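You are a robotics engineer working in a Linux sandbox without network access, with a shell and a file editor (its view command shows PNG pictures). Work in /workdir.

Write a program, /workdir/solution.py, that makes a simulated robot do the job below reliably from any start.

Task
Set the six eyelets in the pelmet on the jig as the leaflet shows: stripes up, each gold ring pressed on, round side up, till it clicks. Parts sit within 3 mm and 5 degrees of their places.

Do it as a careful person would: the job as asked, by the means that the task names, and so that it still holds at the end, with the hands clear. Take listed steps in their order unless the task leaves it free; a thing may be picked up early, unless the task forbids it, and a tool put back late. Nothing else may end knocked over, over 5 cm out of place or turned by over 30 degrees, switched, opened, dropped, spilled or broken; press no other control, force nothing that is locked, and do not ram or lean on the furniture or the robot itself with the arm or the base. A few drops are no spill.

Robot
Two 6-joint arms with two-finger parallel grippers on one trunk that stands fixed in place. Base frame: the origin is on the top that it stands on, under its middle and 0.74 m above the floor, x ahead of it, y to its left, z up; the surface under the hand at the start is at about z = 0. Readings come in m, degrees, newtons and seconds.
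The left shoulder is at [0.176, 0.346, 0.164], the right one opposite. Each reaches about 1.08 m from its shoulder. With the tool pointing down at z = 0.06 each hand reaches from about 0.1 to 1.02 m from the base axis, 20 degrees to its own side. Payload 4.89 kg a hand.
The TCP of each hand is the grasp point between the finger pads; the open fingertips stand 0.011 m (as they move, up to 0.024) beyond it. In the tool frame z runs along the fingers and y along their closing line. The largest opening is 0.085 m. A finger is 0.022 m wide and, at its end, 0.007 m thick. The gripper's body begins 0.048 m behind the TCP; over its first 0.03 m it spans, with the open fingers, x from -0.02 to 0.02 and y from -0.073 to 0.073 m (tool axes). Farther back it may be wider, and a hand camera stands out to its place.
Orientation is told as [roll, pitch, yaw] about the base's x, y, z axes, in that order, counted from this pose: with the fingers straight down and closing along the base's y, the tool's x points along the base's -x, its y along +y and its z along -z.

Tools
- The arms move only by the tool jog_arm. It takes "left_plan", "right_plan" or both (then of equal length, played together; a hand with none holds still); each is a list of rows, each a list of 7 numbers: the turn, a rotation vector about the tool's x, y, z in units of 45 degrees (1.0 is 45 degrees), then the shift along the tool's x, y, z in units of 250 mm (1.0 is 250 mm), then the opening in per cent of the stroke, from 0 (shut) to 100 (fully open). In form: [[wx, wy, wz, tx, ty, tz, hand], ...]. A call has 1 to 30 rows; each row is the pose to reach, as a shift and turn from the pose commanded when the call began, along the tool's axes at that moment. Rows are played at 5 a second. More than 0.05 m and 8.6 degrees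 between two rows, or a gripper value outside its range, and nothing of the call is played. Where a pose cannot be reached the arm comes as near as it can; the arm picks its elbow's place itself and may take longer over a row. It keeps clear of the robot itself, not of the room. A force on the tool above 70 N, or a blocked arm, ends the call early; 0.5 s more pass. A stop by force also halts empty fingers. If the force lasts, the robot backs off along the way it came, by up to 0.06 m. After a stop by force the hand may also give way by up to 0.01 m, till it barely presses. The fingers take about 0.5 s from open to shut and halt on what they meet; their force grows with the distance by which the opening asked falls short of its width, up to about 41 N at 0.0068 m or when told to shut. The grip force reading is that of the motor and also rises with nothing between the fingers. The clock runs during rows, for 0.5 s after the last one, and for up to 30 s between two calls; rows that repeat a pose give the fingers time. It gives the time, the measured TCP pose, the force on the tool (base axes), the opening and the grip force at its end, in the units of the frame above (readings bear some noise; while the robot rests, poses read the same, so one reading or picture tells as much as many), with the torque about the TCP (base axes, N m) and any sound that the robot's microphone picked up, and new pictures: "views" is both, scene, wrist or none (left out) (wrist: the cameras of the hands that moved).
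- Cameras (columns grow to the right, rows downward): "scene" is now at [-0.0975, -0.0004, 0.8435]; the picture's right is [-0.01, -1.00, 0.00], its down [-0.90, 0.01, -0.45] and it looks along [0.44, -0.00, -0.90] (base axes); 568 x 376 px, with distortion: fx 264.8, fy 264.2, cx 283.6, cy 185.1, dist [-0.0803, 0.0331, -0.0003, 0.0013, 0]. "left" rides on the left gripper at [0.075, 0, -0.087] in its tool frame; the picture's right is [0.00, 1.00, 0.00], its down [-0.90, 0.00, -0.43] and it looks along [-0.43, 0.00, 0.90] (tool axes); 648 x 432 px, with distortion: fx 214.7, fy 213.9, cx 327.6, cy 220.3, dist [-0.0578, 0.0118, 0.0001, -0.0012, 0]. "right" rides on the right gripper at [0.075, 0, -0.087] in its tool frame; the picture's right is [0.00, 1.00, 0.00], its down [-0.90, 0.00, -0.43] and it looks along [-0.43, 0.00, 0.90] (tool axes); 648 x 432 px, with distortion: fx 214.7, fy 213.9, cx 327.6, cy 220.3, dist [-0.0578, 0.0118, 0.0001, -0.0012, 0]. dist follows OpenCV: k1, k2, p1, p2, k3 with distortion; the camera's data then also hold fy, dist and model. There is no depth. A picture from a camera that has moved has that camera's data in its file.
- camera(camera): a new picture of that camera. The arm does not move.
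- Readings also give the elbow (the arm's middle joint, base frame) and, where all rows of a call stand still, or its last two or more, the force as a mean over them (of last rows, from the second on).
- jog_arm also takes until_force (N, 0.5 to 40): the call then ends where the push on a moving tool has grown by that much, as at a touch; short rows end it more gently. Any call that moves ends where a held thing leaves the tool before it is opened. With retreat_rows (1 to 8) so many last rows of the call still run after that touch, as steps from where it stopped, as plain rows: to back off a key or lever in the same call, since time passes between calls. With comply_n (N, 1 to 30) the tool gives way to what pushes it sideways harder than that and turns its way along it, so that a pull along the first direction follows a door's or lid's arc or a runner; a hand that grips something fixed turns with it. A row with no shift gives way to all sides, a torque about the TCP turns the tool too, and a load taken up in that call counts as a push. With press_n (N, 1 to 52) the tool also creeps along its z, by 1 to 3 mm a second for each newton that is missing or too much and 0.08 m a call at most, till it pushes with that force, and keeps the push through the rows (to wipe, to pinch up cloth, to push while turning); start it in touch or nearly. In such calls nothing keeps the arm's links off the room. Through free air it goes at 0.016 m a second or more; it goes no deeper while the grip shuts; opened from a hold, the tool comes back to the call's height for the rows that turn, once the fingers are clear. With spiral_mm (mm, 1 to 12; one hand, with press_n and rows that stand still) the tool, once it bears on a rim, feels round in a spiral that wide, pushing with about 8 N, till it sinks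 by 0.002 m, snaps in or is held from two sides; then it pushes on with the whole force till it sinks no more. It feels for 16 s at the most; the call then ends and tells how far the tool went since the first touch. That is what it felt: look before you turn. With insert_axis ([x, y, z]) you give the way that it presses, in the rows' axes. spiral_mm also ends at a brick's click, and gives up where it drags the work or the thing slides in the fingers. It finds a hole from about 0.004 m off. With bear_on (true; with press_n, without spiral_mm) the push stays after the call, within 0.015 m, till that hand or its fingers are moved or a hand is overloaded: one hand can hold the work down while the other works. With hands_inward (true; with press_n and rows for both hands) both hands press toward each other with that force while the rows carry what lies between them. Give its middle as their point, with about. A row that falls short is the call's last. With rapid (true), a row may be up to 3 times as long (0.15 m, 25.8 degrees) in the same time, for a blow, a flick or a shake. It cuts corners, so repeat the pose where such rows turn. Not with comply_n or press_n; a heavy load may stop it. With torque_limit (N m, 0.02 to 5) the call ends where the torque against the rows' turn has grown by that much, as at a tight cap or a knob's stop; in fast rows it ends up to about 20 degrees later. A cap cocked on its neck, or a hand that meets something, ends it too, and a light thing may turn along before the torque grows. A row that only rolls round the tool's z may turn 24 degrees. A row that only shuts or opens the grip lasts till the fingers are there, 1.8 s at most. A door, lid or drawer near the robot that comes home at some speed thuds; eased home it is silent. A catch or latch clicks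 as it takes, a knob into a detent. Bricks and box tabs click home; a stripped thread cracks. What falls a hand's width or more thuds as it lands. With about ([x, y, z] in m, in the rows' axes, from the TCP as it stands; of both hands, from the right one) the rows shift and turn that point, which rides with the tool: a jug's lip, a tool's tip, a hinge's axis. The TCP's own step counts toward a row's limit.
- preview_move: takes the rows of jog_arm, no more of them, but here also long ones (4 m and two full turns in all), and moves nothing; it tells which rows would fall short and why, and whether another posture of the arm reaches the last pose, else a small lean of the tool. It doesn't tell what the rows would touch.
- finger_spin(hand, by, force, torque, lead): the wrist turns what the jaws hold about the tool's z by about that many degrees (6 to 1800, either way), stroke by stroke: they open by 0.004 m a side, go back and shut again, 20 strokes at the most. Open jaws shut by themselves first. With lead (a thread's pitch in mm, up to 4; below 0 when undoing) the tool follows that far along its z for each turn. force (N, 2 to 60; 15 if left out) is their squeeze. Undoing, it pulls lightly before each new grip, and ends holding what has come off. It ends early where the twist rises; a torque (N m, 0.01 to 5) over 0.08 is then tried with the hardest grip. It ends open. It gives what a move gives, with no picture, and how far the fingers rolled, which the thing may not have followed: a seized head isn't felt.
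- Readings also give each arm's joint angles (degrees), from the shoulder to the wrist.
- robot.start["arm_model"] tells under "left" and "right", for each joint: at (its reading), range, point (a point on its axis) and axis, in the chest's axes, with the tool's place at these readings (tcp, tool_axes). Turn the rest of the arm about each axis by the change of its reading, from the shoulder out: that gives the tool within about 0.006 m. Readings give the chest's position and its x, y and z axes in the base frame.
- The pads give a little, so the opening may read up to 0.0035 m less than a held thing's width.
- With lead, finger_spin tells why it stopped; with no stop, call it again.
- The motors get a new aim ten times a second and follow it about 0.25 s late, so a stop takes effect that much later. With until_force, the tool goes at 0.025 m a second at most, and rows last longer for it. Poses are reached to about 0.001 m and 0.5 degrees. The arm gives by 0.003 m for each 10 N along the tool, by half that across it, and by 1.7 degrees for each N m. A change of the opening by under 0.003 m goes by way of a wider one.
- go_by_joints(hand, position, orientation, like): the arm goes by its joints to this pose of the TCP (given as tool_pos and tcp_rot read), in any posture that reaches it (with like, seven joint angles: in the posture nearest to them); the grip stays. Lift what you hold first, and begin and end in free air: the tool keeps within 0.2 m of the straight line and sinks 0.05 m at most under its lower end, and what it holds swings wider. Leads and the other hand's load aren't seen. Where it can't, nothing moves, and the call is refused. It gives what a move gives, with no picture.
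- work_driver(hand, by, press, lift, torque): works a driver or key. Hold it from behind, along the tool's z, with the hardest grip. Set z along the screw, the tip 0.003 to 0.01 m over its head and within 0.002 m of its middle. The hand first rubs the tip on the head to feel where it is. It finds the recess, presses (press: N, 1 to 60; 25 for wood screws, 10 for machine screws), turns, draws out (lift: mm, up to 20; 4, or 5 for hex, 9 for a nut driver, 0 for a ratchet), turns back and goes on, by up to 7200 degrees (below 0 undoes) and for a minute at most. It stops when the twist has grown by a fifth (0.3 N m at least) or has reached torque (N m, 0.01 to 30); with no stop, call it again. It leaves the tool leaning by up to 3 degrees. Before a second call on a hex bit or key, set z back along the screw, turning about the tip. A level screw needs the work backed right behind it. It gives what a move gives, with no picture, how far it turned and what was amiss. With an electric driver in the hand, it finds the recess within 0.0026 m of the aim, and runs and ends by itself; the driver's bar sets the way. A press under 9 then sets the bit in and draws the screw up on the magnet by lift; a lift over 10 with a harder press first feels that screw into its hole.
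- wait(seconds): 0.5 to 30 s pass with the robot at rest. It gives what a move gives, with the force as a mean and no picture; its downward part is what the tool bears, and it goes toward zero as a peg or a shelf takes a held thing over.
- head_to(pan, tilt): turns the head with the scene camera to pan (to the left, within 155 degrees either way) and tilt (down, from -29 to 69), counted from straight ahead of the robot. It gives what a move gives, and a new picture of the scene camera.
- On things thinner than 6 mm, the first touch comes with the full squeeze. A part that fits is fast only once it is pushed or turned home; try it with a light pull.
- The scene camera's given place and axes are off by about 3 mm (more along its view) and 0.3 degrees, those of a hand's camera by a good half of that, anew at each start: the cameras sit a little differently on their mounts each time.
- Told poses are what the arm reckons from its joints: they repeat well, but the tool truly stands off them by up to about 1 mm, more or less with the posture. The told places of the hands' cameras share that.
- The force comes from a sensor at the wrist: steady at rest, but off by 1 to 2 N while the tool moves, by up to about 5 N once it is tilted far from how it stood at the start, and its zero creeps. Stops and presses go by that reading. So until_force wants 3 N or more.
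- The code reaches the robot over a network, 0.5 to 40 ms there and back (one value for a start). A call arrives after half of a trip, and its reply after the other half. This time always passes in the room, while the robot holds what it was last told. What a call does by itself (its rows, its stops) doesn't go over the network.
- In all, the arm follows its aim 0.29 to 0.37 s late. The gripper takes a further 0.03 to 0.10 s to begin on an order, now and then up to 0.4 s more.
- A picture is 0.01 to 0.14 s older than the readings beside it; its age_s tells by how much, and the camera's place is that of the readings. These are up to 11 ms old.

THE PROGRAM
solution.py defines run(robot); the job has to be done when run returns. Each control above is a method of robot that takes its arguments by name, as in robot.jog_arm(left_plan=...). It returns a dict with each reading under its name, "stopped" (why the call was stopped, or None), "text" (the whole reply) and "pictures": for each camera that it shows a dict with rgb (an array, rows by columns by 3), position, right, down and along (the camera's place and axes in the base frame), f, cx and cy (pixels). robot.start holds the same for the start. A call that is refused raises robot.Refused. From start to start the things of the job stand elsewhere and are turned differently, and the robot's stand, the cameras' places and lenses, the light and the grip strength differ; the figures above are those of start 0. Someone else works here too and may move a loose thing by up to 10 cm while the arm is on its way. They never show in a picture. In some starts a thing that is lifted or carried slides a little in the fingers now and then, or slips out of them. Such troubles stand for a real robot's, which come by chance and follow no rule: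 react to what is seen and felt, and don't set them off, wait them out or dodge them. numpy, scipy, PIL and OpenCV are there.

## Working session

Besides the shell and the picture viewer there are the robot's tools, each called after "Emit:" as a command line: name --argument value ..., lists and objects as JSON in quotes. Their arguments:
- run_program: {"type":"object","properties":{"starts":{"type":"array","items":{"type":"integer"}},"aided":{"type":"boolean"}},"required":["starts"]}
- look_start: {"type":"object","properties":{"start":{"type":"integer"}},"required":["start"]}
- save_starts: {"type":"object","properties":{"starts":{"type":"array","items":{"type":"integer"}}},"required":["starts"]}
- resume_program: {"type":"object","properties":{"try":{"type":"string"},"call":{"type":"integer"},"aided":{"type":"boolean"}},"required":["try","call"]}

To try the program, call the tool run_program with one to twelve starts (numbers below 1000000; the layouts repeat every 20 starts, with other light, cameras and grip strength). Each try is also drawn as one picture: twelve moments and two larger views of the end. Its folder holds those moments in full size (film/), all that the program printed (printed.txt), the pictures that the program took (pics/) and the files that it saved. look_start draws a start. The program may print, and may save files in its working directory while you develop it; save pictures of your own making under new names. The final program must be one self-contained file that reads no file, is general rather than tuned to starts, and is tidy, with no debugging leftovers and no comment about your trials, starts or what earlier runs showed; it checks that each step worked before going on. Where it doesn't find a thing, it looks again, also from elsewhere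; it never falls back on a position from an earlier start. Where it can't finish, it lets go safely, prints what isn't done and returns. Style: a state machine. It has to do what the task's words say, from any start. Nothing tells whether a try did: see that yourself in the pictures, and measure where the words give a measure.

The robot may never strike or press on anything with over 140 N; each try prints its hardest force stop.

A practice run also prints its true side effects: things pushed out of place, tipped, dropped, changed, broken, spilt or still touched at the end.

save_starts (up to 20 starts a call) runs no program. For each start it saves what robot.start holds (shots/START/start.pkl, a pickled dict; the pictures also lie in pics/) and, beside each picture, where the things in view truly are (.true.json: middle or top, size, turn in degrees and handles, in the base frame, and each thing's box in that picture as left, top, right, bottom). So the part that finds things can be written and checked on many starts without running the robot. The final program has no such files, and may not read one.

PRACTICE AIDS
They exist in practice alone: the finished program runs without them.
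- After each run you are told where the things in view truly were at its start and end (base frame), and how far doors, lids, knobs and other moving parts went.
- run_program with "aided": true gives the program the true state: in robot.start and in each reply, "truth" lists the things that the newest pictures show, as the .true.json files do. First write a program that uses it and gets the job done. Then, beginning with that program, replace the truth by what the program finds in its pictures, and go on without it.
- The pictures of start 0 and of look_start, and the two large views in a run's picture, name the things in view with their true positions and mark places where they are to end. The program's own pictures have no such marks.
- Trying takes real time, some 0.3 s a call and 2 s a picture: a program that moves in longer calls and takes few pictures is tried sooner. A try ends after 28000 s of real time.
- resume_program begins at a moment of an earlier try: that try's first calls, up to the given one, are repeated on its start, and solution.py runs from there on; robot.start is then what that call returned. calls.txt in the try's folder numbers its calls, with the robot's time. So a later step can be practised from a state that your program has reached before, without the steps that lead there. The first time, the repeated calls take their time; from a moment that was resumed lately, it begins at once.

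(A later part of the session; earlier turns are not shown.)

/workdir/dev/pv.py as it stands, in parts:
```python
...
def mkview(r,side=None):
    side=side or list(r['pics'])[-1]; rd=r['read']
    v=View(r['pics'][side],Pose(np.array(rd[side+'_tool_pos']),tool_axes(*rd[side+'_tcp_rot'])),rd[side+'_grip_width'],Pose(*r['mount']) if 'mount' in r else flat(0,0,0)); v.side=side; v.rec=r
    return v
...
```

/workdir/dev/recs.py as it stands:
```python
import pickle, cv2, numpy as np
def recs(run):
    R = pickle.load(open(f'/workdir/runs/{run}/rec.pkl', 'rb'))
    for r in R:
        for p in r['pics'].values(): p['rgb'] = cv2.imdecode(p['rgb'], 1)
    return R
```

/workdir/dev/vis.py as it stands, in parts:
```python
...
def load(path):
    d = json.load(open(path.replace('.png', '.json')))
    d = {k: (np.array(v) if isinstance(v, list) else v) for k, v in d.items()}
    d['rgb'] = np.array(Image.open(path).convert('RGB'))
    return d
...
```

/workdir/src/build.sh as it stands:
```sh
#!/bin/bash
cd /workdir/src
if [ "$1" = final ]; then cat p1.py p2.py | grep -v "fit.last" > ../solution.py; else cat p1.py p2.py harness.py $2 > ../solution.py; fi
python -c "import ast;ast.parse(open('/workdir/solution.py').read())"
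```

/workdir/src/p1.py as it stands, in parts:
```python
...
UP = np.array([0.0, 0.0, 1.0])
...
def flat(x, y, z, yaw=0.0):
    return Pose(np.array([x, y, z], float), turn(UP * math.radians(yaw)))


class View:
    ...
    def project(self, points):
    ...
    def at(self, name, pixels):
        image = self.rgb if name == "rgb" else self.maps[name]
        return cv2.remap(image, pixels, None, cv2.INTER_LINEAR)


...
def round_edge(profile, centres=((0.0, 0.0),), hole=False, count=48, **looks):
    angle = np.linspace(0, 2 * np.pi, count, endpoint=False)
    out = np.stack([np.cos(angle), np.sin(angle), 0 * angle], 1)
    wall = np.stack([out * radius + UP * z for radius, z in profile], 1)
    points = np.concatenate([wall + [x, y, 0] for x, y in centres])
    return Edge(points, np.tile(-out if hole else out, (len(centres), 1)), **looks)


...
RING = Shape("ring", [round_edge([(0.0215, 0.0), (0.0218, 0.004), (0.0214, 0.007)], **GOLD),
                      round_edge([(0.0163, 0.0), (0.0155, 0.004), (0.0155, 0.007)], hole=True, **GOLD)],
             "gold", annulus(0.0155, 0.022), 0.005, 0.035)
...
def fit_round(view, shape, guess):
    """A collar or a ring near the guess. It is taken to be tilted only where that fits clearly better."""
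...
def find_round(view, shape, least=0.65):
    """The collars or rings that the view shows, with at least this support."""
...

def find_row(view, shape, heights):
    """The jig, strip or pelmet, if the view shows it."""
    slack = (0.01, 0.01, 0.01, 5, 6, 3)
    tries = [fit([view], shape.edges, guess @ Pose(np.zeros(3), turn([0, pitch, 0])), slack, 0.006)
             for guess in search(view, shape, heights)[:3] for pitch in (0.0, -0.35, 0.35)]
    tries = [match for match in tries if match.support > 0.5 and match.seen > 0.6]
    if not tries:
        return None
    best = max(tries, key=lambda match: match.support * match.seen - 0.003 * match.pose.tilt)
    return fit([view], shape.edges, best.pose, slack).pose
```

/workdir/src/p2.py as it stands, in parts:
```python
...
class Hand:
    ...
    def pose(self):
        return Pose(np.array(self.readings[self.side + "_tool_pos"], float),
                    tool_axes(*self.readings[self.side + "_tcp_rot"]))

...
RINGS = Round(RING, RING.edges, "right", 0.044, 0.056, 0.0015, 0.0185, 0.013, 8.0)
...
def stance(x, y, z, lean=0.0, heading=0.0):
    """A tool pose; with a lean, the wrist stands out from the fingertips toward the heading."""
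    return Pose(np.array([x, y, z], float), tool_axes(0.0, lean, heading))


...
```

```bash
cd /workdir && sed -n 1,420p src/p2.py
```

```text
class Setback(Exception):
    """A step did not work; it is begun again."""


class Hand:
    """One arm. Its rows are reckoned from the measured pose."""

    def __init__(self, robot, side, readings):
        self.robot, self.side, self.readings = robot, side, readings
        self.sign = 1 if side == "left" else -1
        self.base = np.add(readings["arm_model"][side]["point"][0], readings["chest position"])
        self.opening = self.width
        self.mount = flat(0, 0, 0)
        self.clicked = False    # a ring was heard to snap on
        self.popped = False     # one was heard to come off

    @property
    def pose(self):
        return Pose(np.array(self.readings[self.side + "_tool_pos"], float),
                    tool_axes(*self.readings[self.side + "_tcp_rot"]))

    @property
    def width(self):
        return self.readings[self.side + "_grip_width"]

    @property
    def holds(self):
        """Whether something keeps the fingers apart."""
        return self.width > self.opening + 0.0015

    def rows(self, poses, step=0.04, swing=8.0):
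        rows, start, back = [], flat(0, 0, 0), self.pose.inverse()
        for pose in poses:
            end = back @ pose
            twist = rotation_vector(start.r.T @ end.r)
            count = math.ceil(max(np.linalg.norm(end.p - start.p) / step, np.degrees(np.linalg.norm(twist)) / swing, 1))
            for share in np.arange(1, count + 1) / count:
                rows.append([*(rotation_vector(start.r @ turn(twist * share)) / (math.pi / 4)).tolist(),
                             *((start.p + (end.p - start.p) * share) / 0.25).tolist(),
                             float(min(100.0, 100 * self.opening / STROKE))])
            start = end
        return rows

    def play(self, rows, **options):
        reply = self.robot.jog_arm(**{self.side + "_plan": rows}, **options)
        self.readings.update(reply)
        heard = " ".join(line for line in reply["text"].splitlines() if line.startswith("heard"))
        self.clicked = (self.clicked or "snap" in heard or "click" in heard) and "pop" not in heard
        self.popped |= "pop" in heard
        return reply

    def reaches(self, *poses):
        text = self.robot.preview_move(**{self.side + "_plan": self.rows(poses, 4.0, 360.0)})["text"]
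        return "fall short" not in text

    def go(self, *poses, opening=None, rest=0, **options):
        """Move through free air."""
        if opening is not None:
            self.opening = opening
        if len(poses) > 1 and len(self.rows(poses)) + rest > 30:
            self.go(*poses[:-1])
            poses = poses[-1:]
        rows = self.rows(poses)
        reply = self.play(rows + rows[-1:] * min(rest, 30 - len(rows)), **options)
        if reply["stopped"]:
            raise Setback(f"the {self.side} hand was stopped: {reply['stopped']}")
        if np.linalg.norm(self.pose.p - poses[-1].p) > 0.012:
            raise Setback(f"the {self.side} hand fell short")
        return reply

    def look(self, *poses, opening=None):
        """Move, come to rest and take a picture."""
        reply = self.go(*(poses or [self.pose]), opening=opening, rest=2, views="wrist")
        return View(reply["pictures"][self.side], self.pose, self.width, self.mount)

    def feel(self, *poses, force=4.0, step=0.003):
        """Move slowly till the tool bears on something; tells whether it did."""
        way = sum(np.linalg.norm(b.p - a.p) for a, b in zip([self.pose, *poses], poses))
        return bool(self.play(self.rows(poses, max(step, way / 24)), until_force=force)["stopped"])

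    def grip(self, opening):
        self.opening = opening
        self.play(self.rows([self.pose] * 2))

    def withdraw(self):
        """Rise clear of the bench: straight up, or else away from the arm's own base."""
        pose = self.pose
        rise = max(0.005, 0.11 - pose.p[2])
        outward = unit((pose.p - self.base) * [1, 1, 0])
        ways = [(pose.raised(min(rise, first)), Pose(pose.p + rise * UP + shift * outward, pose.r))
                for first, shift in ((0.02, 0.0), (0.02, 0.06), (0.005, 0.06), (0.0, 0.1))]
        self.go(*next((way for way in ways if self.reaches(*way)), ways[-1]))

    def bring(self, held, goal, exact):
        """Bring the held thing down to the goal; exact: in its turn too.

        The arm ignores very small orders, so each correction rides on a step downward.
        """
        for gain, height in ((1.0, 0.004), (0.6, 0.002), (0.4, 0.0)):
            now = self.pose @ held
            twist = rotation_vector(goal.r @ now.r.T) * exact
            place = np.append((now.p + gain * (goal.p - now.p))[:2], goal.p[2] + height)
            self.go(Pose(place, turn(gain * twist) @ now.r) @ held.inverse())


@dataclass
class Round:
    """How a collar or a ring is handled."""
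    shape: Shape
    outline: list       # the edges by which it is measured in the fingers
    side: str           # the hand that it lies nearer to
    width: float        # across which it is gripped
    opening: float
    pinch_z: float      # the pads' lowest corner over its underside
    entry_z: float      # its underside over the pocket's floor, as it begins to go in
    seat_z: float       # the same when it is home
    push: float         # N


@dataclass
class Sheet:
    """How the strip or the pelmet is handled."""
    shape: Shape
    side: str
    seat_z: float


COLLARS = Round(COLLAR, FLANGE, "left", 0.0295, 0.044, 0.0078, 0.005, 0.0, 4.0)
RINGS = Round(RING, RING.edges, "right", 0.044, 0.056, 0.0015, 0.0185, 0.013, 8.0)
SHEETS = Sheet(STRIP, "left", 0.008), Sheet(PELMET, "right", 0.010)

STROKE = 0.085
JIG_Z = 0.020           # the pockets' floor over the bench
BARREL_Z = 0.0185       # a collar's height
RING_HEIGHT = 0.008
SQUEEZE = 0.011         # closing by so much more than a part's width gives the full grip
TRAVEL_Z = 0.048        # clears all that lies on the bench
BRIDGE = 0.039          # of a sheet between two holes, by which it is gripped
BRIDGE_OPEN, BRIDGE_SHUT = 0.054, 0.0355
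BRIDGE_BITE = 0.0035    # the fingertips reach so far below the sheet
ROW_ENDS = np.array([[0, HOLE_Y[0], 0], [0, HOLE_Y[-1], 0]])
TRIES = 8


def stance(x, y, z, lean=0.0, heading=0.0):
    """A tool pose; with a lean, the wrist stands out from the fingertips toward the heading."""
    return Pose(np.array([x, y, z], float), tool_axes(0.0, lean, heading))


def pinch(part, lean, heading):
    """The tool's pose in the frame of the collar or ring that it grips."""
    axes = tool_axes(0.0, lean, heading)
    beyond = 0.011 * (1 - min(lean, 30) / 39)
    corner = flat(0, 0, part.pinch_z, heading)([beyond, 0, 0])
    return Pose(corner + 0.011 * axes[:, 0] - tip_length(part.width) * axes[:, 2], axes)


def upright(pose):
    """The pose of a round thing, with no turn about its own axis and no tilt that is too slight to be sure of."""
    axis = np.cross(UP, pose.r[:, 2])
    return Pose(pose.p, turn(unit(axis) * math.radians(pose.tilt)) if pose.tilt > 3.5 else np.eye(3))


def clear_of_room(tool):
    """Whether hand, camera and wrist keep off the side walls, the leaflet and all that lies on the bench."""
    body = tool([[x, y, -0.048] for x in (-0.02, 0.02) for y in (-0.073, 0.073)] + [[0.1, 0, -0.07]])
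    return body[:, 2].min() > 0.03 and all(abs(y) < 0.58 and (abs(y) > 0.35 or x < 0.44 + 0.3 * z)
                                           for x, y, z in tool([[0, 0, -0.07], [0, 0, -0.15], [0, 0, -0.23]]))


class State(Enum):
    MAKE_ROOM = auto()
    FIND_JIG = auto()
    NEXT_STEP = auto()
    CHECK_POCKET = auto()
    CHECK_BARREL = auto()
    FIND_PART = auto()
    PICK_PART = auto()
    SET_PART = auto()
    PRESS_RING = auto()
    CHECK_ROW = auto()
    CHECK_SHEET = auto()
    FIND_SHEET = auto()
    PICK_SHEET = auto()
    LAY_SHEET = auto()
    SLIDE_SHEET = auto()
    RECOVER = auto()
    LEAVE = auto()
    END = auto()


class Job:
    """The state machine: each state is the method of its name, which returns the next state."""

    def __init__(self, robot):
        readings = dict(robot.start)
        self.hands = {side: Hand(robot, side, readings) for side in ("left", "right")}
        self.hand = self.hands["left"]
        self.steps = ([(COLLARS, hole) for hole in (0, 1, 2, 3, 4, 5, None)] + [(sheet, None) for sheet in SHEETS]
                      + [(RINGS, hole) for hole in (5, 4, 3, 2, 1, 0, None)])
        self.jig = {}           # per hand, as that hand's camera measures it
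        self.view = None        # the newest picture of the hand at work
        self.goal = None        # the pocket's floor, or the row of them, where the part in hand belongs
        self.found = None       # where that part lies
        self.others = []        # where its fellows lie
        self.held = None        # its pose in the tool's frame
        self.origin = None      # a free place to put it back
        self.lean, self.heading = 30.0, 0.0
        self.pressed = set()    # the holes whose ring has clicked
        self.tries = {}

    def run(self):
        state = State.MAKE_ROOM
        while state is not State.END:
            try:
                state = getattr(self, state.name.lower())()
            except (Setback, self.hand.robot.Refused) as setback:
                print(f"{self.describe(self.step)}: {setback}")
                if state is State.LEAVE:
                    break
                state = State.RECOVER if self.attempt("setback") <= 2 * TRIES else State.LEAVE
        if self.steps:
            print("Not done:", ", ".join(map(self.describe, self.steps)))

    # Helpers

    @property
    def step(self):
        return self.steps[0] if self.steps else None

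    @property
    def part(self):
        return self.step[0]

    @staticmethod
    def describe(step):
        if step is None:
            return "leaving"
        part, hole = step
        if hole is not None:
            return f"{part.shape.name} {hole + 1}"
        return part.shape.name if isinstance(part, Sheet) else f"check of the {part.shape.name}s"

    def attempt(self, what):
        """Count one more attempt at this within the current step."""
        self.tries[self.describe(self.step), what] = self.count(what) + 1
        return self.count(what)

    def count(self, what):
        return self.tries.get((self.describe(self.step), what), 0)

    def look(self, *poses, opening=None):
        self.view = self.hand.look(*poses, opening=opening)
        return self.view

    def park(self, hand):
        place = stance(0.40, 0.40 * hand.sign, 0.22)
        if np.linalg.norm(hand.pose.p - place.p) > 0.01:
            hand.go(hand.pose.raised(max(0.0, 0.12 - hand.pose.p[2])), place)

    def use(self, side):
        if self.hand.side != side:
            self.park(self.hand)
            self.hand, self.view = self.hands[side], None

    def site(self, hole):
        return Pose(self.jig[self.hand.side]([0, HOLE_Y[hole], 0]), np.eye(3))

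    def over(self, place, grasp):
        """The tool's pose for the grasp, raised till the fingertips clear everything."""
        return (place @ grasp).raised(max(TRAVEL_Z - place.p[2] - self.part.pinch_z, 0.022) + 0.004)

    def look_at_site(self):
        self.use(self.part.side)
        site = self.site(self.step[1])
        return site, self.look(self.over(site.raised(self.part.seat_z), pinch(self.part, 30, -30 * self.hand.sign)),
                               opening=0.06)

    def step_done(self):
        self.steps.pop(0)
        self.origin = None
        return State.NEXT_STEP

    def let_go(self):
        """Put back what the hand still holds, open it and rise."""
        hand, origin = self.hand, self.origin
        hand.grip(hand.opening)
        if self.held is not None and hand.holds:
            self.origin = None
            if origin:
                height = max(TRAVEL_Z + 0.01 - (hand.pose @ self.held).p[2], 0.005)
                hand.go(hand.pose.raised(height), Pose(np.append(origin.p[:2], hand.pose.p[2] + height), origin.r))
            hand.feel(hand.pose.raised(-(hand.pose @ self.held).p[2] - 0.002))
        self.held = None
        if hand.holds:
            hand.grip(hand.width + 0.014)
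        hand.withdraw()

    # Getting ready

    def make_room(self):
        for hand in (self.hands["right"], self.hands["left"]):
            x, y, z = hand.pose.p
            hand.go(stance(min(x, 0.40), y, max(z, 0.29)))
            self.park(hand)
        return State.FIND_JIG

    def find_jig(self):
        """Find the jig with each hand, and from several views of it how the camera sits on that hand."""
        for side in ("right", "left"):
            if side in self.jig:
                continue
            self.use(side)
            sign = self.hand.sign
            for place in (stance(0.33, 0, 0.12, 30), stance(0.33, 0.1 * sign, 0.2, 30), stance(0.38, 0, 0.2, 15)):
                jig = find_row(self.look(place, opening=STROKE), JIG, (JIG_Z,))
                if jig:
                    break
            else:
                raise Setback("the jig is not in sight")
            jig = flat(*along_sight(self.view, jig, JIG_Z).p, jig.yaw)
            views = [self.view] + [self.look(jig @ place) for place in (
                stance(0.03, 0.08 * sign, 0.06, 30, -30 * sign), stance(0.0, -0.04 * sign, 0.075, 10, -70 * sign),
                stance(0.0, 0.04 * sign, 0.075, 0, 70 * sign), stance(0.0, 0.0, 0.075))]
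            match = fit(views, JIG.edges, jig, (0.01, 0.01, 0.0003, 0.01, 0.01, 3), 0.005, calibrate=True)
            if match.support < 0.6:
                raise Setback("the views of the jig do not agree")
            self.jig[side] = match.pose
            self.hand.mount = self.view.told.inverse() @ self.view.camera
        return State.NEXT_STEP

    def next_step(self):
        if len(self.jig) < 2:
            return State.FIND_JIG
        if not self.steps:
            return State.LEAVE
        if isinstance(self.part, Sheet):
            return State.CHECK_SHEET
        if self.step[1] is None:
            return State.CHECK_ROW
        return State.CHECK_POCKET if self.part is COLLARS else State.CHECK_BARREL

    # Collars and rings

    @staticmethod
    def collar_in(view, site):
        """Whether a collar sits down in this pocket."""
        collar = fit([view], COLLAR.edges, site, (0.003, 0.003, 0.003, 8, 8, 0.01), 0.004)
        return (collar.support > 0.75 and along_sight(view, collar.pose, site.p[2]).apart(site) < 0.0025
                and collar.pose.tilt < 3 and collar.pose.p[2] < site.p[2] + 0.0015)

    def check_pocket(self):
        site, view = self.look_at_site()
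        if self.collar_in(view, site):
            return self.step_done()
        pocket = fit([view], POCKET, site, (0.002, 0.002, 0.0001, 0.01, 0.01, 0.01), 0.002)
        self.goal = pocket.pose if pocket.support > 0.75 else site
        return State.FIND_PART

    @staticmethod
    def ring_on(view, site):
        """Whether a ring lies round this barrel."""
        seat = site.raised(RINGS.seat_z)
        ring = fit([view], RING.edges, seat, (0.003, 0.003, 0.002, 0.1, 0.1, 0.01), 0.004)
        return ring.support > 0.6 and along_sight(view, ring.pose, seat.p[2]).apart(site) < 0.003

    def check_barrel(self):
        site, view = self.look_at_site()
        seen, heard = self.ring_on(view, site), self.step[1] in self.pressed
        if seen and heard:
            return self.step_done()
        barrel = fit([view], BARREL, site, (0.002, 0.002, 0.0001, 0.01, 0.01, 0.01), 0.002)
        self.goal = barrel.pose if barrel.support > 0.7 and barrel.pose.apart(site) < 0.002 else site
        return State.PRESS_RING if seen or heard else State.FIND_PART

    def loose_parts(self, view, least=0.65):
        self.others = find_round(view, self.part.shape, least)
        taken = [self.site(hole).raised(self.part.seat_z) for hole in range(6) if hole != self.step[1]]
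        return [pose for pose in self.others
                if all(along_sight(view, pose, site.p[2]).apart(site) > 0.009 for site in taken)]

    def find_part(self):
        """Take a part that has come down on the jig first, or else the nearest from the tray or the bench."""
        if self.attempt("fetch") > TRIES:
            return State.LEAVE
        sign = self.hand.sign
        loose = [pose for pose in self.loose_parts(self.view) if pose.p[2] > 0.014]
        lookouts = [stance(0.34, 0.34 * sign, 0.11, 30), stance(0.33, 0.0, 0.14, 30), stance(0.46, 0.40 * sign, 0.16, 20),
                    stance(0.33, 0.50 * sign, 0.13, 30), stance(0.30, 0.20 * sign, 0.12, 35, -30 * sign),
                    stance(0.38, 0.12 * sign, 0.16, 10), stance(0.38, -0.10 * sign, 0.16, 10),
                    stance(0.30, -0.12 * sign, 0.12, 35, -30 * sign)]
        while not loose and lookouts:
            loose = self.loose_parts(self.look(lookouts.pop(0)))
        if not loose:
            raise Setback("none is in sight")
        self.found = upright(min(loose, key=self.goal.apart))
        return State.PICK_PART

    def choose_grasp(self):
        """The way to grip that suits the arm best and keeps the fingers off what lies beside the part."""
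        hand, part, jig = self.hand, self.part, self.jig[self.hand.side]
        away = self.found.p - hand.base
        natural = float(np.clip(math.degrees(math.atan2(away[1], away[0])), -40, 40))
        easiest = tool_axes(0.0, 30, natural)
        others = [other.p for other in self.others if other.apart(self.found) > 0.01]
        choices = []
        for lean in (30, 40, 15, 0, 50):
            for heading in natural + np.arange(-90, 91, 15):
                grasp = pinch(part, lean, heading)
                tool = self.found @ grasp
                if abs(heading) > 95 or not clear_of_room(tool):
                    continue
                tips = tool([[x, side * (part.opening / 2 + y), tip_length(part.opening)]
                             for x in (-0.011, 0.0, 0.011) for y in (0.0, 0.008) for side in (-1, 1)])
                crowded = sum(max(0.0, part.width / 2 + 0.003 - np.linalg.norm((tips - p)[:, :2], axis=1).min())
                              for p in others)
                x, y, z = jig.local(tips).T
                top = np.where(x > 0.032, 0.018, np.where(x > -0.037, 0.004, -0.001))
```

```bash
cd /workdir && sed -n 420,670p src/p2.py
```

```text
                top = np.where(x > 0.032, 0.018, np.where(x > -0.037, 0.004, -0.001))
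                crowded += 0.002 * np.sum((x > -0.098) & (x < 0.048) & (abs(y) < 0.234) & (z < top))
                tried = self.count((lean, round(heading / 30)))
                awkward = abs(lean - 30) + np.degrees(np.linalg.norm(rotation_vector(easiest.T @ tool.r)))
                choices.append((awkward + 2e4 * crowded + 70 * tried, lean, heading, grasp))
        for _, lean, heading, grasp in sorted(choices, key=lambda choice: choice[0])[:12]:
            if hand.reaches(self.over(self.found, grasp), self.found @ grasp):
                self.lean, self.heading = lean, heading
                return grasp
        raise Setback("it is out of reach")

    def pick_part(self):
        hand, part = self.hand, self.part
        for _ in range(5):
            grasp = self.choose_grasp()
            loose = self.loose_parts(self.look(self.over(self.found, grasp), opening=part.opening + 0.008), 0.5)
            if not loose:
                raise self.missed("it is no longer where it was seen")
            before, self.found = self.found, upright(min(loose, key=self.found.apart))
            if self.found.apart(before) < 0.006:
                break
        else:
            raise self.missed("it does not lie still")
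        tool = self.found @ grasp
        hand.opening = part.opening
        deeper = 0.004 * min(self.count("empty"), 3)
        if hand.feel(tool.raised(0.02), tool.raised(-deeper), force=5.0, step=0.005):
            if hand.pose.p[2] > tool.p[2] + 0.0035:
                raise self.missed("the fingers met something on the way down")
            hand.go(hand.pose.raised(0.0012))
            self.found = self.found.raised(min(0.0, hand.pose.p[2] - tool.p[2]))
        held = hand.pose.inverse() @ self.found
        hand.grip(part.width - SQUEEZE)
        if abs(hand.width - part.width) > 0.003:
            hand.grip(part.opening)
            self.attempt("empty")
            raise self.missed("the fingers did not close on it")
        self.held = Pose(held.p * [1, 0, 1], held.r)
        if self.found.p[2] < 0.012:
            self.origin = flat(*self.found.p) @ grasp
        elif self.origin:
            self.origin = Pose(self.origin.p, tool_axes(0.0, self.lean, self.origin.yaw))
        return State.SET_PART

    def missed(self, why):
        """The setback of a grasp that failed; another one is preferred from now on."""
        self.attempt((self.lean, round(self.heading / 30)))
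        return Setback(why)

    def see_held(self, *poses):
        """Move, then measure how the collar or ring sits in the fingers."""
        hand, part = self.hand, self.part
        view = self.look(*poses)
        guess = hand.pose @ self.held
        match = max((fit([view], part.outline, guess.raised(-sunk), (0.004, 0.004, 0.003, 0.3, 0.3, 0.01), 0.005)
                     for sunk in (0.0, 0.004, 0.008)), key=lambda match: match.support)
        if abs(hand.width - part.width) > 0.003 or match.support < 0.45:
            raise Setback("it is no longer in the fingers")
        self.held = hand.pose.inverse() @ match.pose

    def set_part(self):
        hand, part = self.hand, self.part
        lifted = hand.pose.raised(max(TRAVEL_Z - self.found.p[2], 0.008))
        axes = tool_axes(0.0, self.lean, -30 * hand.sign)
        above = Pose(np.append(self.goal.p[:2], max(TRAVEL_Z, self.found.p[2] + 0.008)) - axes @ self.held.p, axes)
        hand.clicked = False
        self.see_held(lifted, above)
        for dither in ((0, 0), (0.0007, 0), (-0.0007, 0), (0, 0.0007), (0, -0.0007)):
            goal = self.goal @ flat(*dither, 0)
            hand.bring(self.held, goal.raised(part.entry_z + 0.0025), exact=False)
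            hand.feel(hand.pose.raised(part.seat_z - part.entry_z - 0.007), force=part.push)
            left = (hand.pose @ self.held).p[2] - goal.p[2] - part.seat_z
            if hand.clicked or left < 0.0028 or abs(hand.width - part.width) > 0.003:
                break
            self.see_held(hand.pose.raised(0.006))
        else:
            raise Setback("it does not go in")
        if part is RINGS and not hand.clicked and abs(hand.width - part.width) < 0.003:
            hand.feel(hand.pose.raised(-0.008), force=15.0, step=0.002)
        hand.grip(part.opening)
        self.held = None
        hand.go(hand.pose.raised(0.025))
        if part is RINGS and hand.clicked:
            self.pressed.add(self.step[1])
        return State.NEXT_STEP

    def press_ring(self):
        """Press on the ring with both fingertips; how deep they get tells whether it is home."""
        hand, hole, opening = self.hand, self.step[1], 0.031
        presses = self.attempt("press")
        if presses > TRIES:
            return State.LEAVE
        heading = (0, -45, 45)[presses % 3] * hand.sign
        home = self.goal @ stance(0, 0, RINGS.seat_z + RING_HEIGHT + tip_length(opening), 0, heading)
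        hand.go(home.raised(0.02), opening=opening)
        hand.bring(flat(0, 0, 0), home.raised(0.010), exact=False)
        hand.clicked = False
        touched = hand.feel(home.raised(-0.014), force=min(30.0, 10.0 + 5 * presses), step=0.002)
        hand.go(hand.pose.raised(0.006))
        touched = touched and hand.feel(hand.pose.raised(-0.012), step=0.002)
        high = hand.pose.p[2] - home.p[2]
        hand.go(hand.pose.raised(0.025))
        if hand.clicked or (touched and abs(high) < 0.0013):
            self.pressed.add(hole)
            return self.step_done()
        if touched and 0 < high < 0.003:
            raise Setback("it does not click")
        self.pressed.discard(hole)
        return State.FIND_PART

    def check_row(self):
        """Look along the finished row; each place that is in doubt is seen to again, and after a pop all of them."""
        part = self.part
        self.use(part.side)
        if self.hand.popped:
            self.hand.popped = False
            self.pressed.clear()
            self.steps[:0] = [(part, hole) for hole in range(6)]
            return State.NEXT_STEP
        view = self.look(self.jig[part.side] @ stance(0.05, 0, 0.09, 30), opening=STROKE)
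        in_place = self.collar_in if part is COLLARS else self.ring_on
        self.steps[1:1] = [(part, hole) for hole in range(6) if not in_place(view, self.site(hole))]
        return self.step_done()

    # The strip and the pelmet

    def lies_home(self, view, sheet):
        jig = self.jig[self.hand.side]
        match = fit([view], sheet.shape.edges[1:], jig.raised(sheet.seat_z), (0.003, 0.003, 0.004, 1, 0.1, 1), 0.004)
        ends = jig.local(match.pose(ROW_ENDS))
        return (match.support > 0.55 and ends[:, 2].max() < sheet.seat_z + 0.0035
                and np.abs(ends - ROW_ENDS)[:, :2].max() < 0.003)

    def check_sheet(self):
        self.use(self.part.side)
        jig = self.jig[self.hand.side]
        view = self.look(jig @ stance(0, 0, 0.085), opening=BRIDGE_OPEN)
        if self.lies_home(view, self.part):
            return self.step_done()
        row = fit([view], BARRELS, jig, (0.002, 0.002, 0.0003, 0.01, 0.01, 0.5), 0.002)
        self.goal = row.pose if row.support > 0.6 else jig
        return State.FIND_SHEET

    def find_sheet(self):
        if self.attempt("fetch") > 2 * TRIES:
            return State.LEAVE
        sign = self.hand.sign
        lookouts = [stance(0.39, 0.25 * sign, 0.15), stance(0.30, 0.05 * sign, 0.17), stance(0.37, 0.0, 0.10),
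                    stance(0.42, 0.36 * sign, 0.22, 10), stance(0.37, 0.12 * sign, 0.22, 10),
                    stance(0.34, 0.30 * sign, 0.20, 25)]
        self.found = find_row(self.view, self.part.shape, (0.03, 0.04))
        if self.found and self.on_barrels():
            return State.SLIDE_SHEET
        for place in lookouts:
            self.found = find_row(self.look(place), self.part.shape, (0.002, 0.024, 0.04))
            if self.found:
                return State.SLIDE_SHEET if self.on_barrels() else State.PICK_SHEET
        raise Setback("it is not in sight")

    def on_barrels(self):
        """Whether the sheet lies where barrels or the fence would be in the way of fingers in its holes."""
        x, y, z = self.goal.local(self.found.p)
        return -0.03 < x < 0.056 and abs(y) < 0.2 and z > 0.006

    def pick_sheet(self):
        """Put a finger into each of two holes and close them lightly on the bridge between."""
        hand, shape = self.hand, self.part.shape
        bridge = (0.0, 0.07, -0.07)[self.count("blocked") % 3] * hand.sign
        grasp = stance(0, bridge, tip_length(BRIDGE) - BRIDGE_BITE)
        for _ in range(5):
            before = self.found
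            self.found = find_row(self.look((before @ grasp).raised(0.04)), shape, (before.p[2],))
            if not self.found:
                raise Setback("it is no longer where it was seen")
            if self.found.tilt < 2:
                self.found = flat(*self.found.p, self.found.yaw)
            if self.found.apart(before) < 0.003 and abs(self.found.yaw - before.yaw) < 1:
                break
        else:
            raise Setback("it does not lie still")
        tool = self.found @ grasp
        hand.bring(flat(0, 0, 0), tool @ flat(0, 0, -0.012), exact=True)
        blocked = hand.feel(hand.pose @ flat(0, 0, hand.pose.local(tool.p)[2]))
        if not blocked:
            tool = hand.pose
            hand.grip(BRIDGE_SHUT)
        if blocked or hand.pose.p[2] > tool.p[2] + 0.0013:
            self.attempt("blocked")
            raise Setback("something is in the way of the fingers")
        if not hand.holds or hand.width > BRIDGE + 0.003:
            raise Setback("the fingers did not close on it")
        self.held = tool.inverse() @ self.found
        self.origin = self.found @ grasp if self.found.tilt < 2 else None
        return State.LAY_SHEET

    def lay_sheet(self):
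        """Carry the sheet beside the jig and then across, hold its holes just over the barrels, and let it settle."""
        hand, shape = self.hand, self.part.shape
        height = max(TRAVEL_Z + 0.004, self.found.p[2] + 0.012 + 0.09 * math.sin(math.radians(self.found.tilt)))
        above = self.goal.raised(height - self.goal.p[2])
        beside = above @ flat(min(self.goal.local(self.found.p)[0], 0.15), 0, 0)
        ways = [hand.pose.raised(height - self.found.p[2]), beside @ self.held.inverse(), above @ self.held.inverse()]
        for _ in range(4):
            view = self.look(*ways)
            guess = hand.pose @ self.held
            match = fit([view], shape.edges, guess, (0.005, 0.003, 0.004, 3, 2, 3), 0.006)
            if match.support < 0.45 or not hand.holds:
                raise Setback("it is no longer in the fingers")
            self.held = hand.pose.inverse() @ match.pose
            if not ways and np.abs(match.pose(ROW_ENDS) - self.goal(ROW_ENDS))[:, :2].max() < 0.0008:
                break
            hand.bring(self.held, self.goal.raised(BARREL_Z + BRIDGE_BITE + 0.003), exact=True)
            ways = []
        hand.feel(hand.pose.raised(-0.007))
        hand.grip(BRIDGE_OPEN)
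        self.held = None
        hand.go(hand.pose.raised(0.03))
        return State.NEXT_STEP

    def slide_sheet(self):
        """The sheet has come down on top of the barrels: slide it under two fingertips till it drops over them."""
        hand, opening = self.hand, 0.063
        sheet = flat(*self.found.p[:2], self.goal.p[2] + BARREL_Z, self.found.yaw)
        touch = sheet @ stance(0, 0.035 * hand.sign, tip_length(opening) + 0.002)
        hand.go(touch.raised(0.03), touch.raised(0.012), opening=opening)
        if hand.feel(touch.raised(-0.004)):
            home = flat(*self.goal.p[:2], sheet.p[2], self.goal.yaw)
            start, end = hand.pose, home @ sheet.inverse() @ hand.pose
            beyond = Pose(end.p + 0.0015 * unit(end.p - start.p), end.r)
            hand.play(hand.rows([start] * 3 + [beyond] * 2, 0.003)[:30], press_n=6)
        hand.play(hand.rows([hand.pose.raised(0.03)]))
        return State.NEXT_STEP

    # The end

    def recover(self):
        self.let_go()
        return State.NEXT_STEP

    def leave(self):
        self.let_go()
        self.park(self.hand)
        return State.END


def run(robot):
    Job(robot).run()
```

```bash
cd /workdir && cat dev/t11.py; cat src/harness.py; ls; ls dev; cat dev/chk.py
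```

```text
from pv import *
R=recs('027_start1'); ims=[]; up=[]
for i,r in enumerate(R):
    if r['tag'].startswith(('pick_part:ring','set_part:ring')) and r['truth']:
        v=mkview(r)
        for t in r['truth']:
            if t['name']=='eyelet ring' and np.linalg.norm((v.tool.p-t['centre'])[:2])<.03 and not (abs(t['centre'][2]-.037)<.001):
                im=cv2.resize(np.clip(v.rgb[...,::-1]*1.1,0,255).astype(np.uint8),None,fx=3,fy=3,interpolation=cv2.INTER_CUBIC); c=crop(v,im,t['centre'],48,3).copy()
                cv2.putText(c,f"{r['n']} tilt {t['tilt']}",(4,20),0,.6,(0,255,255),2); (ims if t['tilt']>90 else up).append(c)
sheet(ims[:6]+up[:4],5)


# ---- dev harness
import pickle, time
np.set_printoptions(suppress=True, precision=1, linewidth=200)
class Tap:
    def where(s, name): return [(t['centre'], t['yaw'], t['tilt']) for t in s.truth if t['name'].endswith(name)]
    def __init__(s, robot):
        s.r, s.start, s.Refused, s.rec, s.state, s.n, s.log = robot, robot.start, robot.Refused, [], '', 0, []
        s.last = dict(robot.start); s.seen = {}
    def __getattr__(s, name):
        def call(**kw):
            r = getattr(s.r, name)(**kw); s.n += 1
            if name != 'preview_move': s.last.update(r)
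            if r.get('truth'): s.truth = r['truth']
            keys = ('t:', 'left_', 'right_', 'chest', 'head', 'pictures', 'left joints allow', 'right joints allow')
            ex = [l for l in r['text'].split('\n') if not l.startswith(keys) and 'as much as was asked' not in l and 'every row is in reach' not in l]
            h = s.job.hand
            s.log.append(f"{s.n} t{s.last['t']} {s.state} {name[:4]} { {k: v for k, v in kw.items() if 'plan' not in k} } {h.side[0]} {s.last[h.side+'_tool_pos']} {s.last[h.side+'_tcp_rot']} w{h.readings[h.side+'_grip_width'] if name=='preview_move' else r[h.side+'_grip_width']} F{s.last[h.side+'_contact_force']} g{s.last[h.side+'_finger_force']} {ex or ''}")
            if r.get('pictures') and name != 'preview_move':
                pics = {k: {**v, 'rgb': cv2.imencode('.png', v['rgb'])[1]} for k, v in r['pictures'].items()}
                s.rec.append(dict(n=s.n, tag=s.state, t=r['t'], truth=r.get('truth'), pics=pics, mount=(h.mount.p, h.mount.r), jig={k: (v.p, v.r) for k, v in s.job.jig.items()}, read={k: v for k, v in s.last.items() if k.startswith(('left_', 'right_'))}))
                s.log[-1] += f' PIC{len(s.rec)-1}'
            return r
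        return call
def run(robot):
    tap = Tap(robot)
    if 'RESUME' in globals():
        tap.start = {**RESUME['read'], **robot.start, 'arm_model': {'left': {'point': [[.06, .42, 0]]}, 'right': {'point': [[.06, -.42, 0]]}}, 'chest position': [0, 0, 0]}
    job = Job(tap); tap.job = job
    if 'RESUME' in globals():
        job.jig = {k: Pose(np.array(p), np.array(r)) for k, (p, r) in RESUME['jig'].items()}
        for k, (p, r) in RESUME['mount'].items(): job.hands[k].mount = Pose(np.array(p), np.array(r))
        job.steps = job.steps[RESUME['first']:RESUME['last']]; job.hand = job.hands[RESUME['side']]
        job.make_room = lambda: State.NEXT_STEP
    for st in State:
        nm = st.name.lower()
        if nm == 'end': continue
        def wrap(f=getattr(job, nm), nm=nm):
            tap.state = nm + ':' + job.describe(job.step).replace(' ', '')
            try: return f()
            except Setback as e: tap.log.append('SETBACK ' + str(e)); print('call', tap.n, end=' '); raise
        setattr(job, nm, wrap)
    feel = Hand.feel
    def feel2(self, *p, **k):
        r = feel(self, *p, **k)
        if job.held is not None and job.goal is not None and job.steps:
            tap.log.append(f"   FEEL {tap.state} {((self.pose @ job.held).p - job.goal.raised(job.part.seat_z).p) * 1e3} held {job.held.p * 1e3} click {self.clicked}")
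        return r
    Hand.feel = feel2
    if 'fault' in globals(): fault(job, tap)
    try: experiment(job, tap) if 'experiment' in globals() else job.run()
    finally:
        Hand.feel = feel
        print('END t', tap.last['t'], 'calls', tap.n, 'finished', not job.steps, {k: v for k, v in job.tries.items() if v > 1 or k[1] == 'press'})
        pickle.dump(tap.rec, open('rec.pkl', 'wb')); open('log.txt', 'w').write('\n'.join(tap.log))
dev
pics
runs
shots
solution.py
src
start0
v
chk.py
e1.py
e2.py
e3.py
e4.py
e5.py
e6.py
e7.py
e8.py
ev.py
ev2.py
ev3.py
ev4.py
ev5.py
ev6.py
gr.py
lg.sh
lib.py
mk.py
mont.py
mounts.pkl
pv.py
recs.py
rv.py
short.py
sm.py
sw.py
t1.py
t10.py
t11.py
t12.py
t2.py
t3.py
t4.py
t5.py
t6.py
t7.py
t8.py
t9.py
vis.py
zoom.py
# chk.py prefix: one line per run from printed.txt and the last truth seen of each thing
import sys,glob,pickle,numpy as np
for d in sorted(glob.glob(f'/workdir/runs/{sys.argv[1]}*'),key=lambda d:int(d.split('start')[-1])):
    print(d.split('/')[-1],' | '.join(l[:90] for l in open(d+'/printed.txt').read().strip().split('\n')))
```

```bash
cd /workdir && cat dev/pv.py; ls runs | tail -30; ls shots | head -40; python - <<'E'
import json,glob,collections
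c=collections.Counter()
for f in glob.glob('/workdir/shots/*/pics/*scene*.true.json'):
    d=json.load(open(f))
    things=d if isinstance(d,list) else d.get('things',d)
    for t in things:
        c[(t['name'],round(t.get('tilt',0)))]+=1
print(c)
E
```

```text
import sys; sys.path.insert(0,'/workdir/src')
from p1 import *
from recs import recs
np.set_printoptions(suppress=True,precision=2,linewidth=200)
def mkview(r,side=None):
    side=side or list(r['pics'])[-1]; rd=r['read']
    v=View(r['pics'][side],Pose(np.array(rd[side+'_tool_pos']),tool_axes(*rd[side+'_tcp_rot'])),rd[side+'_grip_width'],Pose(*r['mount']) if 'mount' in r else flat(0,0,0)); v.side=side; v.rec=r
    return v
def draw(v,edges,pose,sc=1,span=0.0,im=None):
    if im is None:
        im=v.rgb[...,::-1].copy(); im[v.maps['clear']<.5]+=(60,0,0)
        im=cv2.resize(np.clip(im,0,255).astype(np.uint8),None,fx=sc,fy=sc,interpolation=cv2.INTER_CUBIC)
    for e in edges:
        pts,ac,off,sure,px=trace(v,e,pose,span)
        if not len(pts): continue
        for a,b,s in zip(v.project(pts),v.project(pts+ac*off[:,None]),sure):
            cv2.circle(im,tuple(np.round((a+.5)*sc-.5).astype(int)),max(0,sc//4),(255,255,0),-1)
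            if sc>2: cv2.circle(im,tuple(np.round((b+.5)*sc-.5).astype(int)),max(0,sc//4),(0,255,0) if s>.25 else (0,0,255),-1)
    return im
def crop(v,im,p,h,sc):
    c=(v.project(np.array(p))+.5)*sc
    return cv2.getRectSubPix(im,(2*h*sc,2*h*sc),(float(c[0]),float(c[1])))[::-1,::-1]
def sheet(ims,cols,out='../v/a.png'):
    ims=[np.ascontiguousarray(i) for i in ims]
    while len(ims)%cols: ims.append(ims[0]*0)
    cv2.imwrite(out,np.vstack([np.hstack(ims[k:k+cols]) for k in range(0,len(ims),cols)]))
016_start18
016_start19
016_start9
017_start19
018_start18
019_start18
020_start0
020_start1
020_start2
021_start0
021_start1
021_start2
021_start3
022_start19
022_start20
022_start21
022_start22
022_start23
022_start24
022_start25
022_start26
022_start27
022_start28
023_start20
023_start23
024_start20
025_start20
026_start20
027_start1
027_start3
0
1
10
11
12
13
14
15
16
17
18
19
2
3
4
5
6
7
8
9
Counter({('eyelet ring', 0): 117, ('eyelet collar', 0): 104, ('buckram strip', 0): 20, ('striped pelmet', 0): 20, ('leaflet', 0): 19, ('pelmet rest', 0): 15, ('buckram rest', 0): 9, ('eyelet setting jig', 0): 6, ('back ring tray', 0): 6, ('front ring tray', 0): 1})
```

```bash
cd /workdir/dev && cat > t13.py <<'E'
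from pv import *
import glob,os
def ridge(v,pose,radii=(0.0163,0.0175,0.0187,0.020,0.0211),z=0.0065):
    a=np.linspace(0,2*np.pi,48,endpoint=False); out=np.stack([np.cos(a),np.sin(a),0*a],1)
    pts=pose(np.stack([out*r+UP*z for r in np.linspace(0.0165,0.021,10)],1))
    px=v.project(pts); L=v.at('light',px); ok=v.at('clear',px).min(1)>.99
    L=L[ok]
    return np.median(L.max(1)/L.min(1)), np.median(L.std(1)/L.mean(1)), L.std()/L.mean(), np.percentile(L,90)/np.percentile(L,25), ok.mean()
res=[]
for run in sys.argv[1:]:
    R=recs(run)
    for r in R:
        if r['tag'].startswith(('pick_part:ring',)) and r['truth']:
            v=mkview(r)
            for t in r['truth']:
                if t['name']=='eyelet ring' and np.linalg.norm((v.tool.p-t['centre'])[:2])<.025 and not (abs(t['centre'][2]-.037)<.001):
                    f=[p for p in find_round(v,RING,.5) if np.linalg.norm((p.p-t['centre'])[:2])<.01]
                    if not f: print(run,r['n'],'none',t['tilt']); continue
                    x=ridge(v,f[0]); res.append((t['tilt']>90,*x))
                    if t['tilt']>5: print(run,r['n'],t['tilt'],np.round(t['centre'],3),np.round(f[0].p,3),round(f[0].tilt),np.round(x,2))
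res=np.array(res)
for k in (0,1):
    s=res[res[:,0]==k]
    if len(s): print(k,len(s),'min',s.min(0),'med',np.median(s,0),'max',s.max(0))
E
python t13.py 027_start1 027_start3 022_start19 022_start20 022_start21 022_start22 022_start23 022_start24 022_start25 022_start26 022_start27 022_start28
```

```text
027_start1 245 10 [0.27 0.06 0.04] [0.27 0.06 0.04] 0 [2.62 0.33 0.36 2.11 1.  ]
027_start1 278 9 [ 0.25 -0.01  0.04] [ 0.25 -0.01  0.04] 0 [2.68 0.33 0.35 2.2  1.  ]
027_start1 303 8 [ 0.27 -0.13  0.04] [ 0.27 -0.13  0.04] 0 [2.72 0.34 0.35 2.19 1.  ]
027_start1 337 159 [ 0.23 -0.26  0.01] [ 0.23 -0.25  0.02] 25 [1.32 0.07 0.23 1.64 1.  ]
027_start1 345 159 [ 0.23 -0.26  0.01] [ 0.23 -0.25  0.02] 25 [1.45 0.1  0.23 1.47 1.  ]
027_start1 355 164 [ 0.23 -0.25  0.01] [ 0.23 -0.25  0.01] 19 [1.31 0.07 0.2  1.51 1.  ]
027_start1 366 none 164
027_start1 383 none 164
027_start1 395 9 [ 0.27 -0.14  0.04] [ 0.27 -0.14  0.03] 0 [2.39 0.3  0.35 2.13 1.  ]
027_start1 418 164 [ 0.23 -0.25  0.01] [ 0.23 -0.25  0.01] 0 [1.24 0.06 0.22 1.52 1.  ]
027_start1 428 166 [ 0.22 -0.24  0.01] [ 0.22 -0.24  0.01] 0 [1.4  0.1  0.32 1.94 1.  ]
027_start3 280 9 [0.27 0.02 0.04] [0.27 0.02 0.04] 0 [2.29 0.28 0.29 1.84 1.  ]
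027_start3 289 9 [0.28 0.02 0.04] [0.28 0.02 0.04] 0 [2.27 0.29 0.29 1.83 1.  ]
027_start3 322 10 [ 0.27 -0.01  0.04] [ 0.27 -0.01  0.03] 0 [2.22 0.26 0.28 1.84 1.  ]
027_start3 376 none 39
027_start3 383 none 39
027_start3 390 none 39
027_start3 397 none 39
027_start3 404 39 [ 0.27 -0.24  0.02] [ 0.27 -0.24  0.02] 0 [2.63 0.29 0.38 2.28 1.  ]
0 82 min [0.   1.66 0.16 0.2  1.52 1.  ] med [0.   2.15 0.25 0.28 1.84 1.  ] max [0.   2.72 0.34 0.38 2.28 1.  ]
1 5 min [1.   1.24 0.06 0.2  1.47 1.  ] med [1.   1.32 0.07 0.23 1.52 1.  ] max [1.   1.45 0.1  0.32 1.94 1.  ]
```

```bash
cd /workdir/dev && ls ../runs/*/rec.pkl | awk -F/ '{print $3}' | tr '\n' ' '; nproc
```

```text
011_start0 011_start1 011_start2 011_start3 011_start5 011_start7 012_start0 014_start1 014_start10 014_start3 014_start6 014_start8 014_start9 016_start11 016_start12 016_start13 016_start14 016_start15 016_start16 016_start17 016_start18 016_start19 016_start9 017_start19 018_start18 019_start18 020_start0 020_start1 020_start2 021_start0 021_start1 021_start2 021_start3 022_start19 022_start20 022_start21 022_start22 022_start23 022_start24 022_start25 022_start26 022_start27 022_start28 023_start20 023_start23 024_start20 025_start20 026_start20 027_start1 027_start3 2
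```

```bash
cd /workdir/dev && cat > t14.py <<'E'
from pv import *
def ridge(v,pose,z=0.0065):
    a=np.linspace(0,2*np.pi,48,endpoint=False); out=np.stack([np.cos(a),np.sin(a),0*a],1)
    pts=pose(np.stack([out*r+UP*z for r in np.linspace(0.0165,0.021,10)],1))
    px=v.project(pts); L=v.at('light',px)
    return np.median(L.std(1)/L.mean(1))
for run in sys.argv[1:]:
    R=recs(run); out=[]
    for r in R:
        if r['tag'].startswith(('pick_part:ring',)) and r['truth']:
            try: v=mkview(r)
            except Exception as e: continue
            for t in r['truth']:
                if t['name']=='eyelet ring' and np.linalg.norm((v.tool.p-t['centre'])[:2])<.025 and not (abs(t['centre'][2]-.037)<.001) and t['tilt']<90:
                    m=fit_round(v,RING,flat(*(np.array(t['centre'])-[0,0,.004])))
                    out.append(ridge(v,m.pose))
    print(run,np.round(out,2))
E
python t14.py 011_start0 011_start1 011_start2 011_start3 011_start5 011_start7 014_start10 014_start6 014_start8 014_start9 016_start11 016_start12 016_start13 016_start14 016_start15 016_start16 016_start17 016_start18 022_start19 022_start20 022_start21 022_start22 022_start23 022_start24 022_start25 022_start26 022_start27 022_start28
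```

```text
011_start0 []
011_start1 []
011_start2 []
011_start3 []
011_start5 []
011_start7 []
014_start10 [0.25 0.23 0.23 0.22 0.23 0.22]
014_start6 [0.21 0.22 0.22 0.2  0.21 0.22]
014_start8 [0.3  0.31 0.3  0.29 0.32 0.29]
014_start9 []
016_start11 [0.14 0.17 0.16 0.15 0.17 0.16]
016_start12 [0.2  0.17 0.18 0.17 0.18 0.17]
016_start13 [0.19 0.17 0.18 0.18 0.19 0.18]
016_start14 [0.25 0.27 0.26 0.25 0.27 0.28]
016_start15 [0.19 0.18 0.2  0.18 0.2  0.19 0.19]
016_start16 [0.15 0.16 0.17 0.15 0.14 0.17]
016_start17 [0.27 0.26 0.26 0.25 0.27 0.25]
016_start18 [0.2  0.17 0.17 0.18 0.19 0.18]
022_start19 [0.26 0.25 0.26 0.25 0.26 0.25]
022_start20 [0.2  0.18 0.2  0.2  0.21 0.19]
022_start21 [0.28 0.27 0.28 0.28 0.29 0.27]
022_start22 [0.18 0.16 0.18 0.18 0.17 0.17]
022_start23 [0.21 0.22 0.23 0.22 0.22 0.21]
022_start24 [0.27 0.27 0.28 0.27 0.29 0.26]
022_start25 [0.19 0.2  0.19 0.18 0.19 0.19]
022_start26 [0.26 0.27 0.27 0.25 0.28 0.27]
022_start27 [0.22 0.2  0.2  0.22 0.21 0.2 ]
022_start28 [0.24 0.22 0.24 0.24 0.25 0.24]
```

```bash
cd /workdir/src && python - <<'E'
p=open('p1.py').read()
p=p.replace('''def find_row(view, shape, heights):''','''def ridge(view, ring):
    """How strongly the light varies across a ring's band: its round side shines along a ridge, its flat side not."""
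    band = round_edge([(radius, 0.0065) for radius in np.linspace(0.0165, 0.021, 10)])
    light = view.at("light", view.project(ring(band.points)))
    return float(np.median(light.std(1) / light.mean(1)))


def find_row(view, shape, heights):''')
open('p1.py','w').write(p)
p=open('p2.py').read()
p=p.replace('''            raise self.missed("it does not lie still")
        tool = self.found @ grasp
''','''            raise self.missed("it does not lie still")
        if part is RINGS and not self.round_side_up():
            raise self.missed("it lies round side down")
        tool = self.found @ grasp
''')
p=p.replace('''    def missed(self, why):''','''    def round_side_up(self):
        shine = ridge(self.view, self.found)
        self.shine = max(self.shine, shine)
        return shine > 0.45 * self.shine

    def missed(self, why):''')
p=p.replace('''        self.pressed = set()    # the holes whose ring has clicked
''','''        self.shine = 0.18       # the strongest ridge of light seen on a ring
        self.pressed = set()    # the holes whose ring has clicked
''')
p=p.replace('''        lookouts = [stance(0.34, 0.34 * sign, 0.11, 30), stance(0.33, 0.0, 0.14, 30), stance(0.46, 0.40 * sign, 0.16, 20),
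                    stance(0.33, 0.50 * sign, 0.13, 30), stance(0.30, 0.20 * sign, 0.12, 35, -30 * sign),
                    stance(0.38, 0.12 * sign, 0.16, 10), stance(0.38, -0.10 * sign, 0.16, 10),
                    stance(0.30, -0.12 * sign, 0.12, 35, -30 * sign)]
''','''        lookouts = [stance(0.34, 0.34 * sign, 0.11, 30), stance(0.33, 0.0, 0.14, 30),
                    stance(0.46, 0.40 * sign, 0.16, 20), stance(0.33, 0.50 * sign, 0.13, 30),
                    stance(0.30, 0.20 * sign, 0.12, 35, -30 * sign), stance(0.38, 0.12 * sign, 0.16, 10),
                    stance(0.38, -0.10 * sign, 0.16, 10), stance(0.30, -0.12 * sign, 0.12, 35, -30 * sign)]
''')
open('p2.py','w').write(p)
E
./build.sh final; awk 'length>120{print FILENAME": "FNR": "length}' ../solution.py; python -m pyflakes ../solution.py 2>&1 | head; python -m pycodestyle --max-line-length=120 ../solution.py 2>&1 | head; grep -n "truth\|fit.last\|open(" ../solution.py; wc ../solution.py
```

```text
python3.13: No module named pyflakes
python3.13: No module named pycodestyle
 1070  5857 49625 ../solution.py
```

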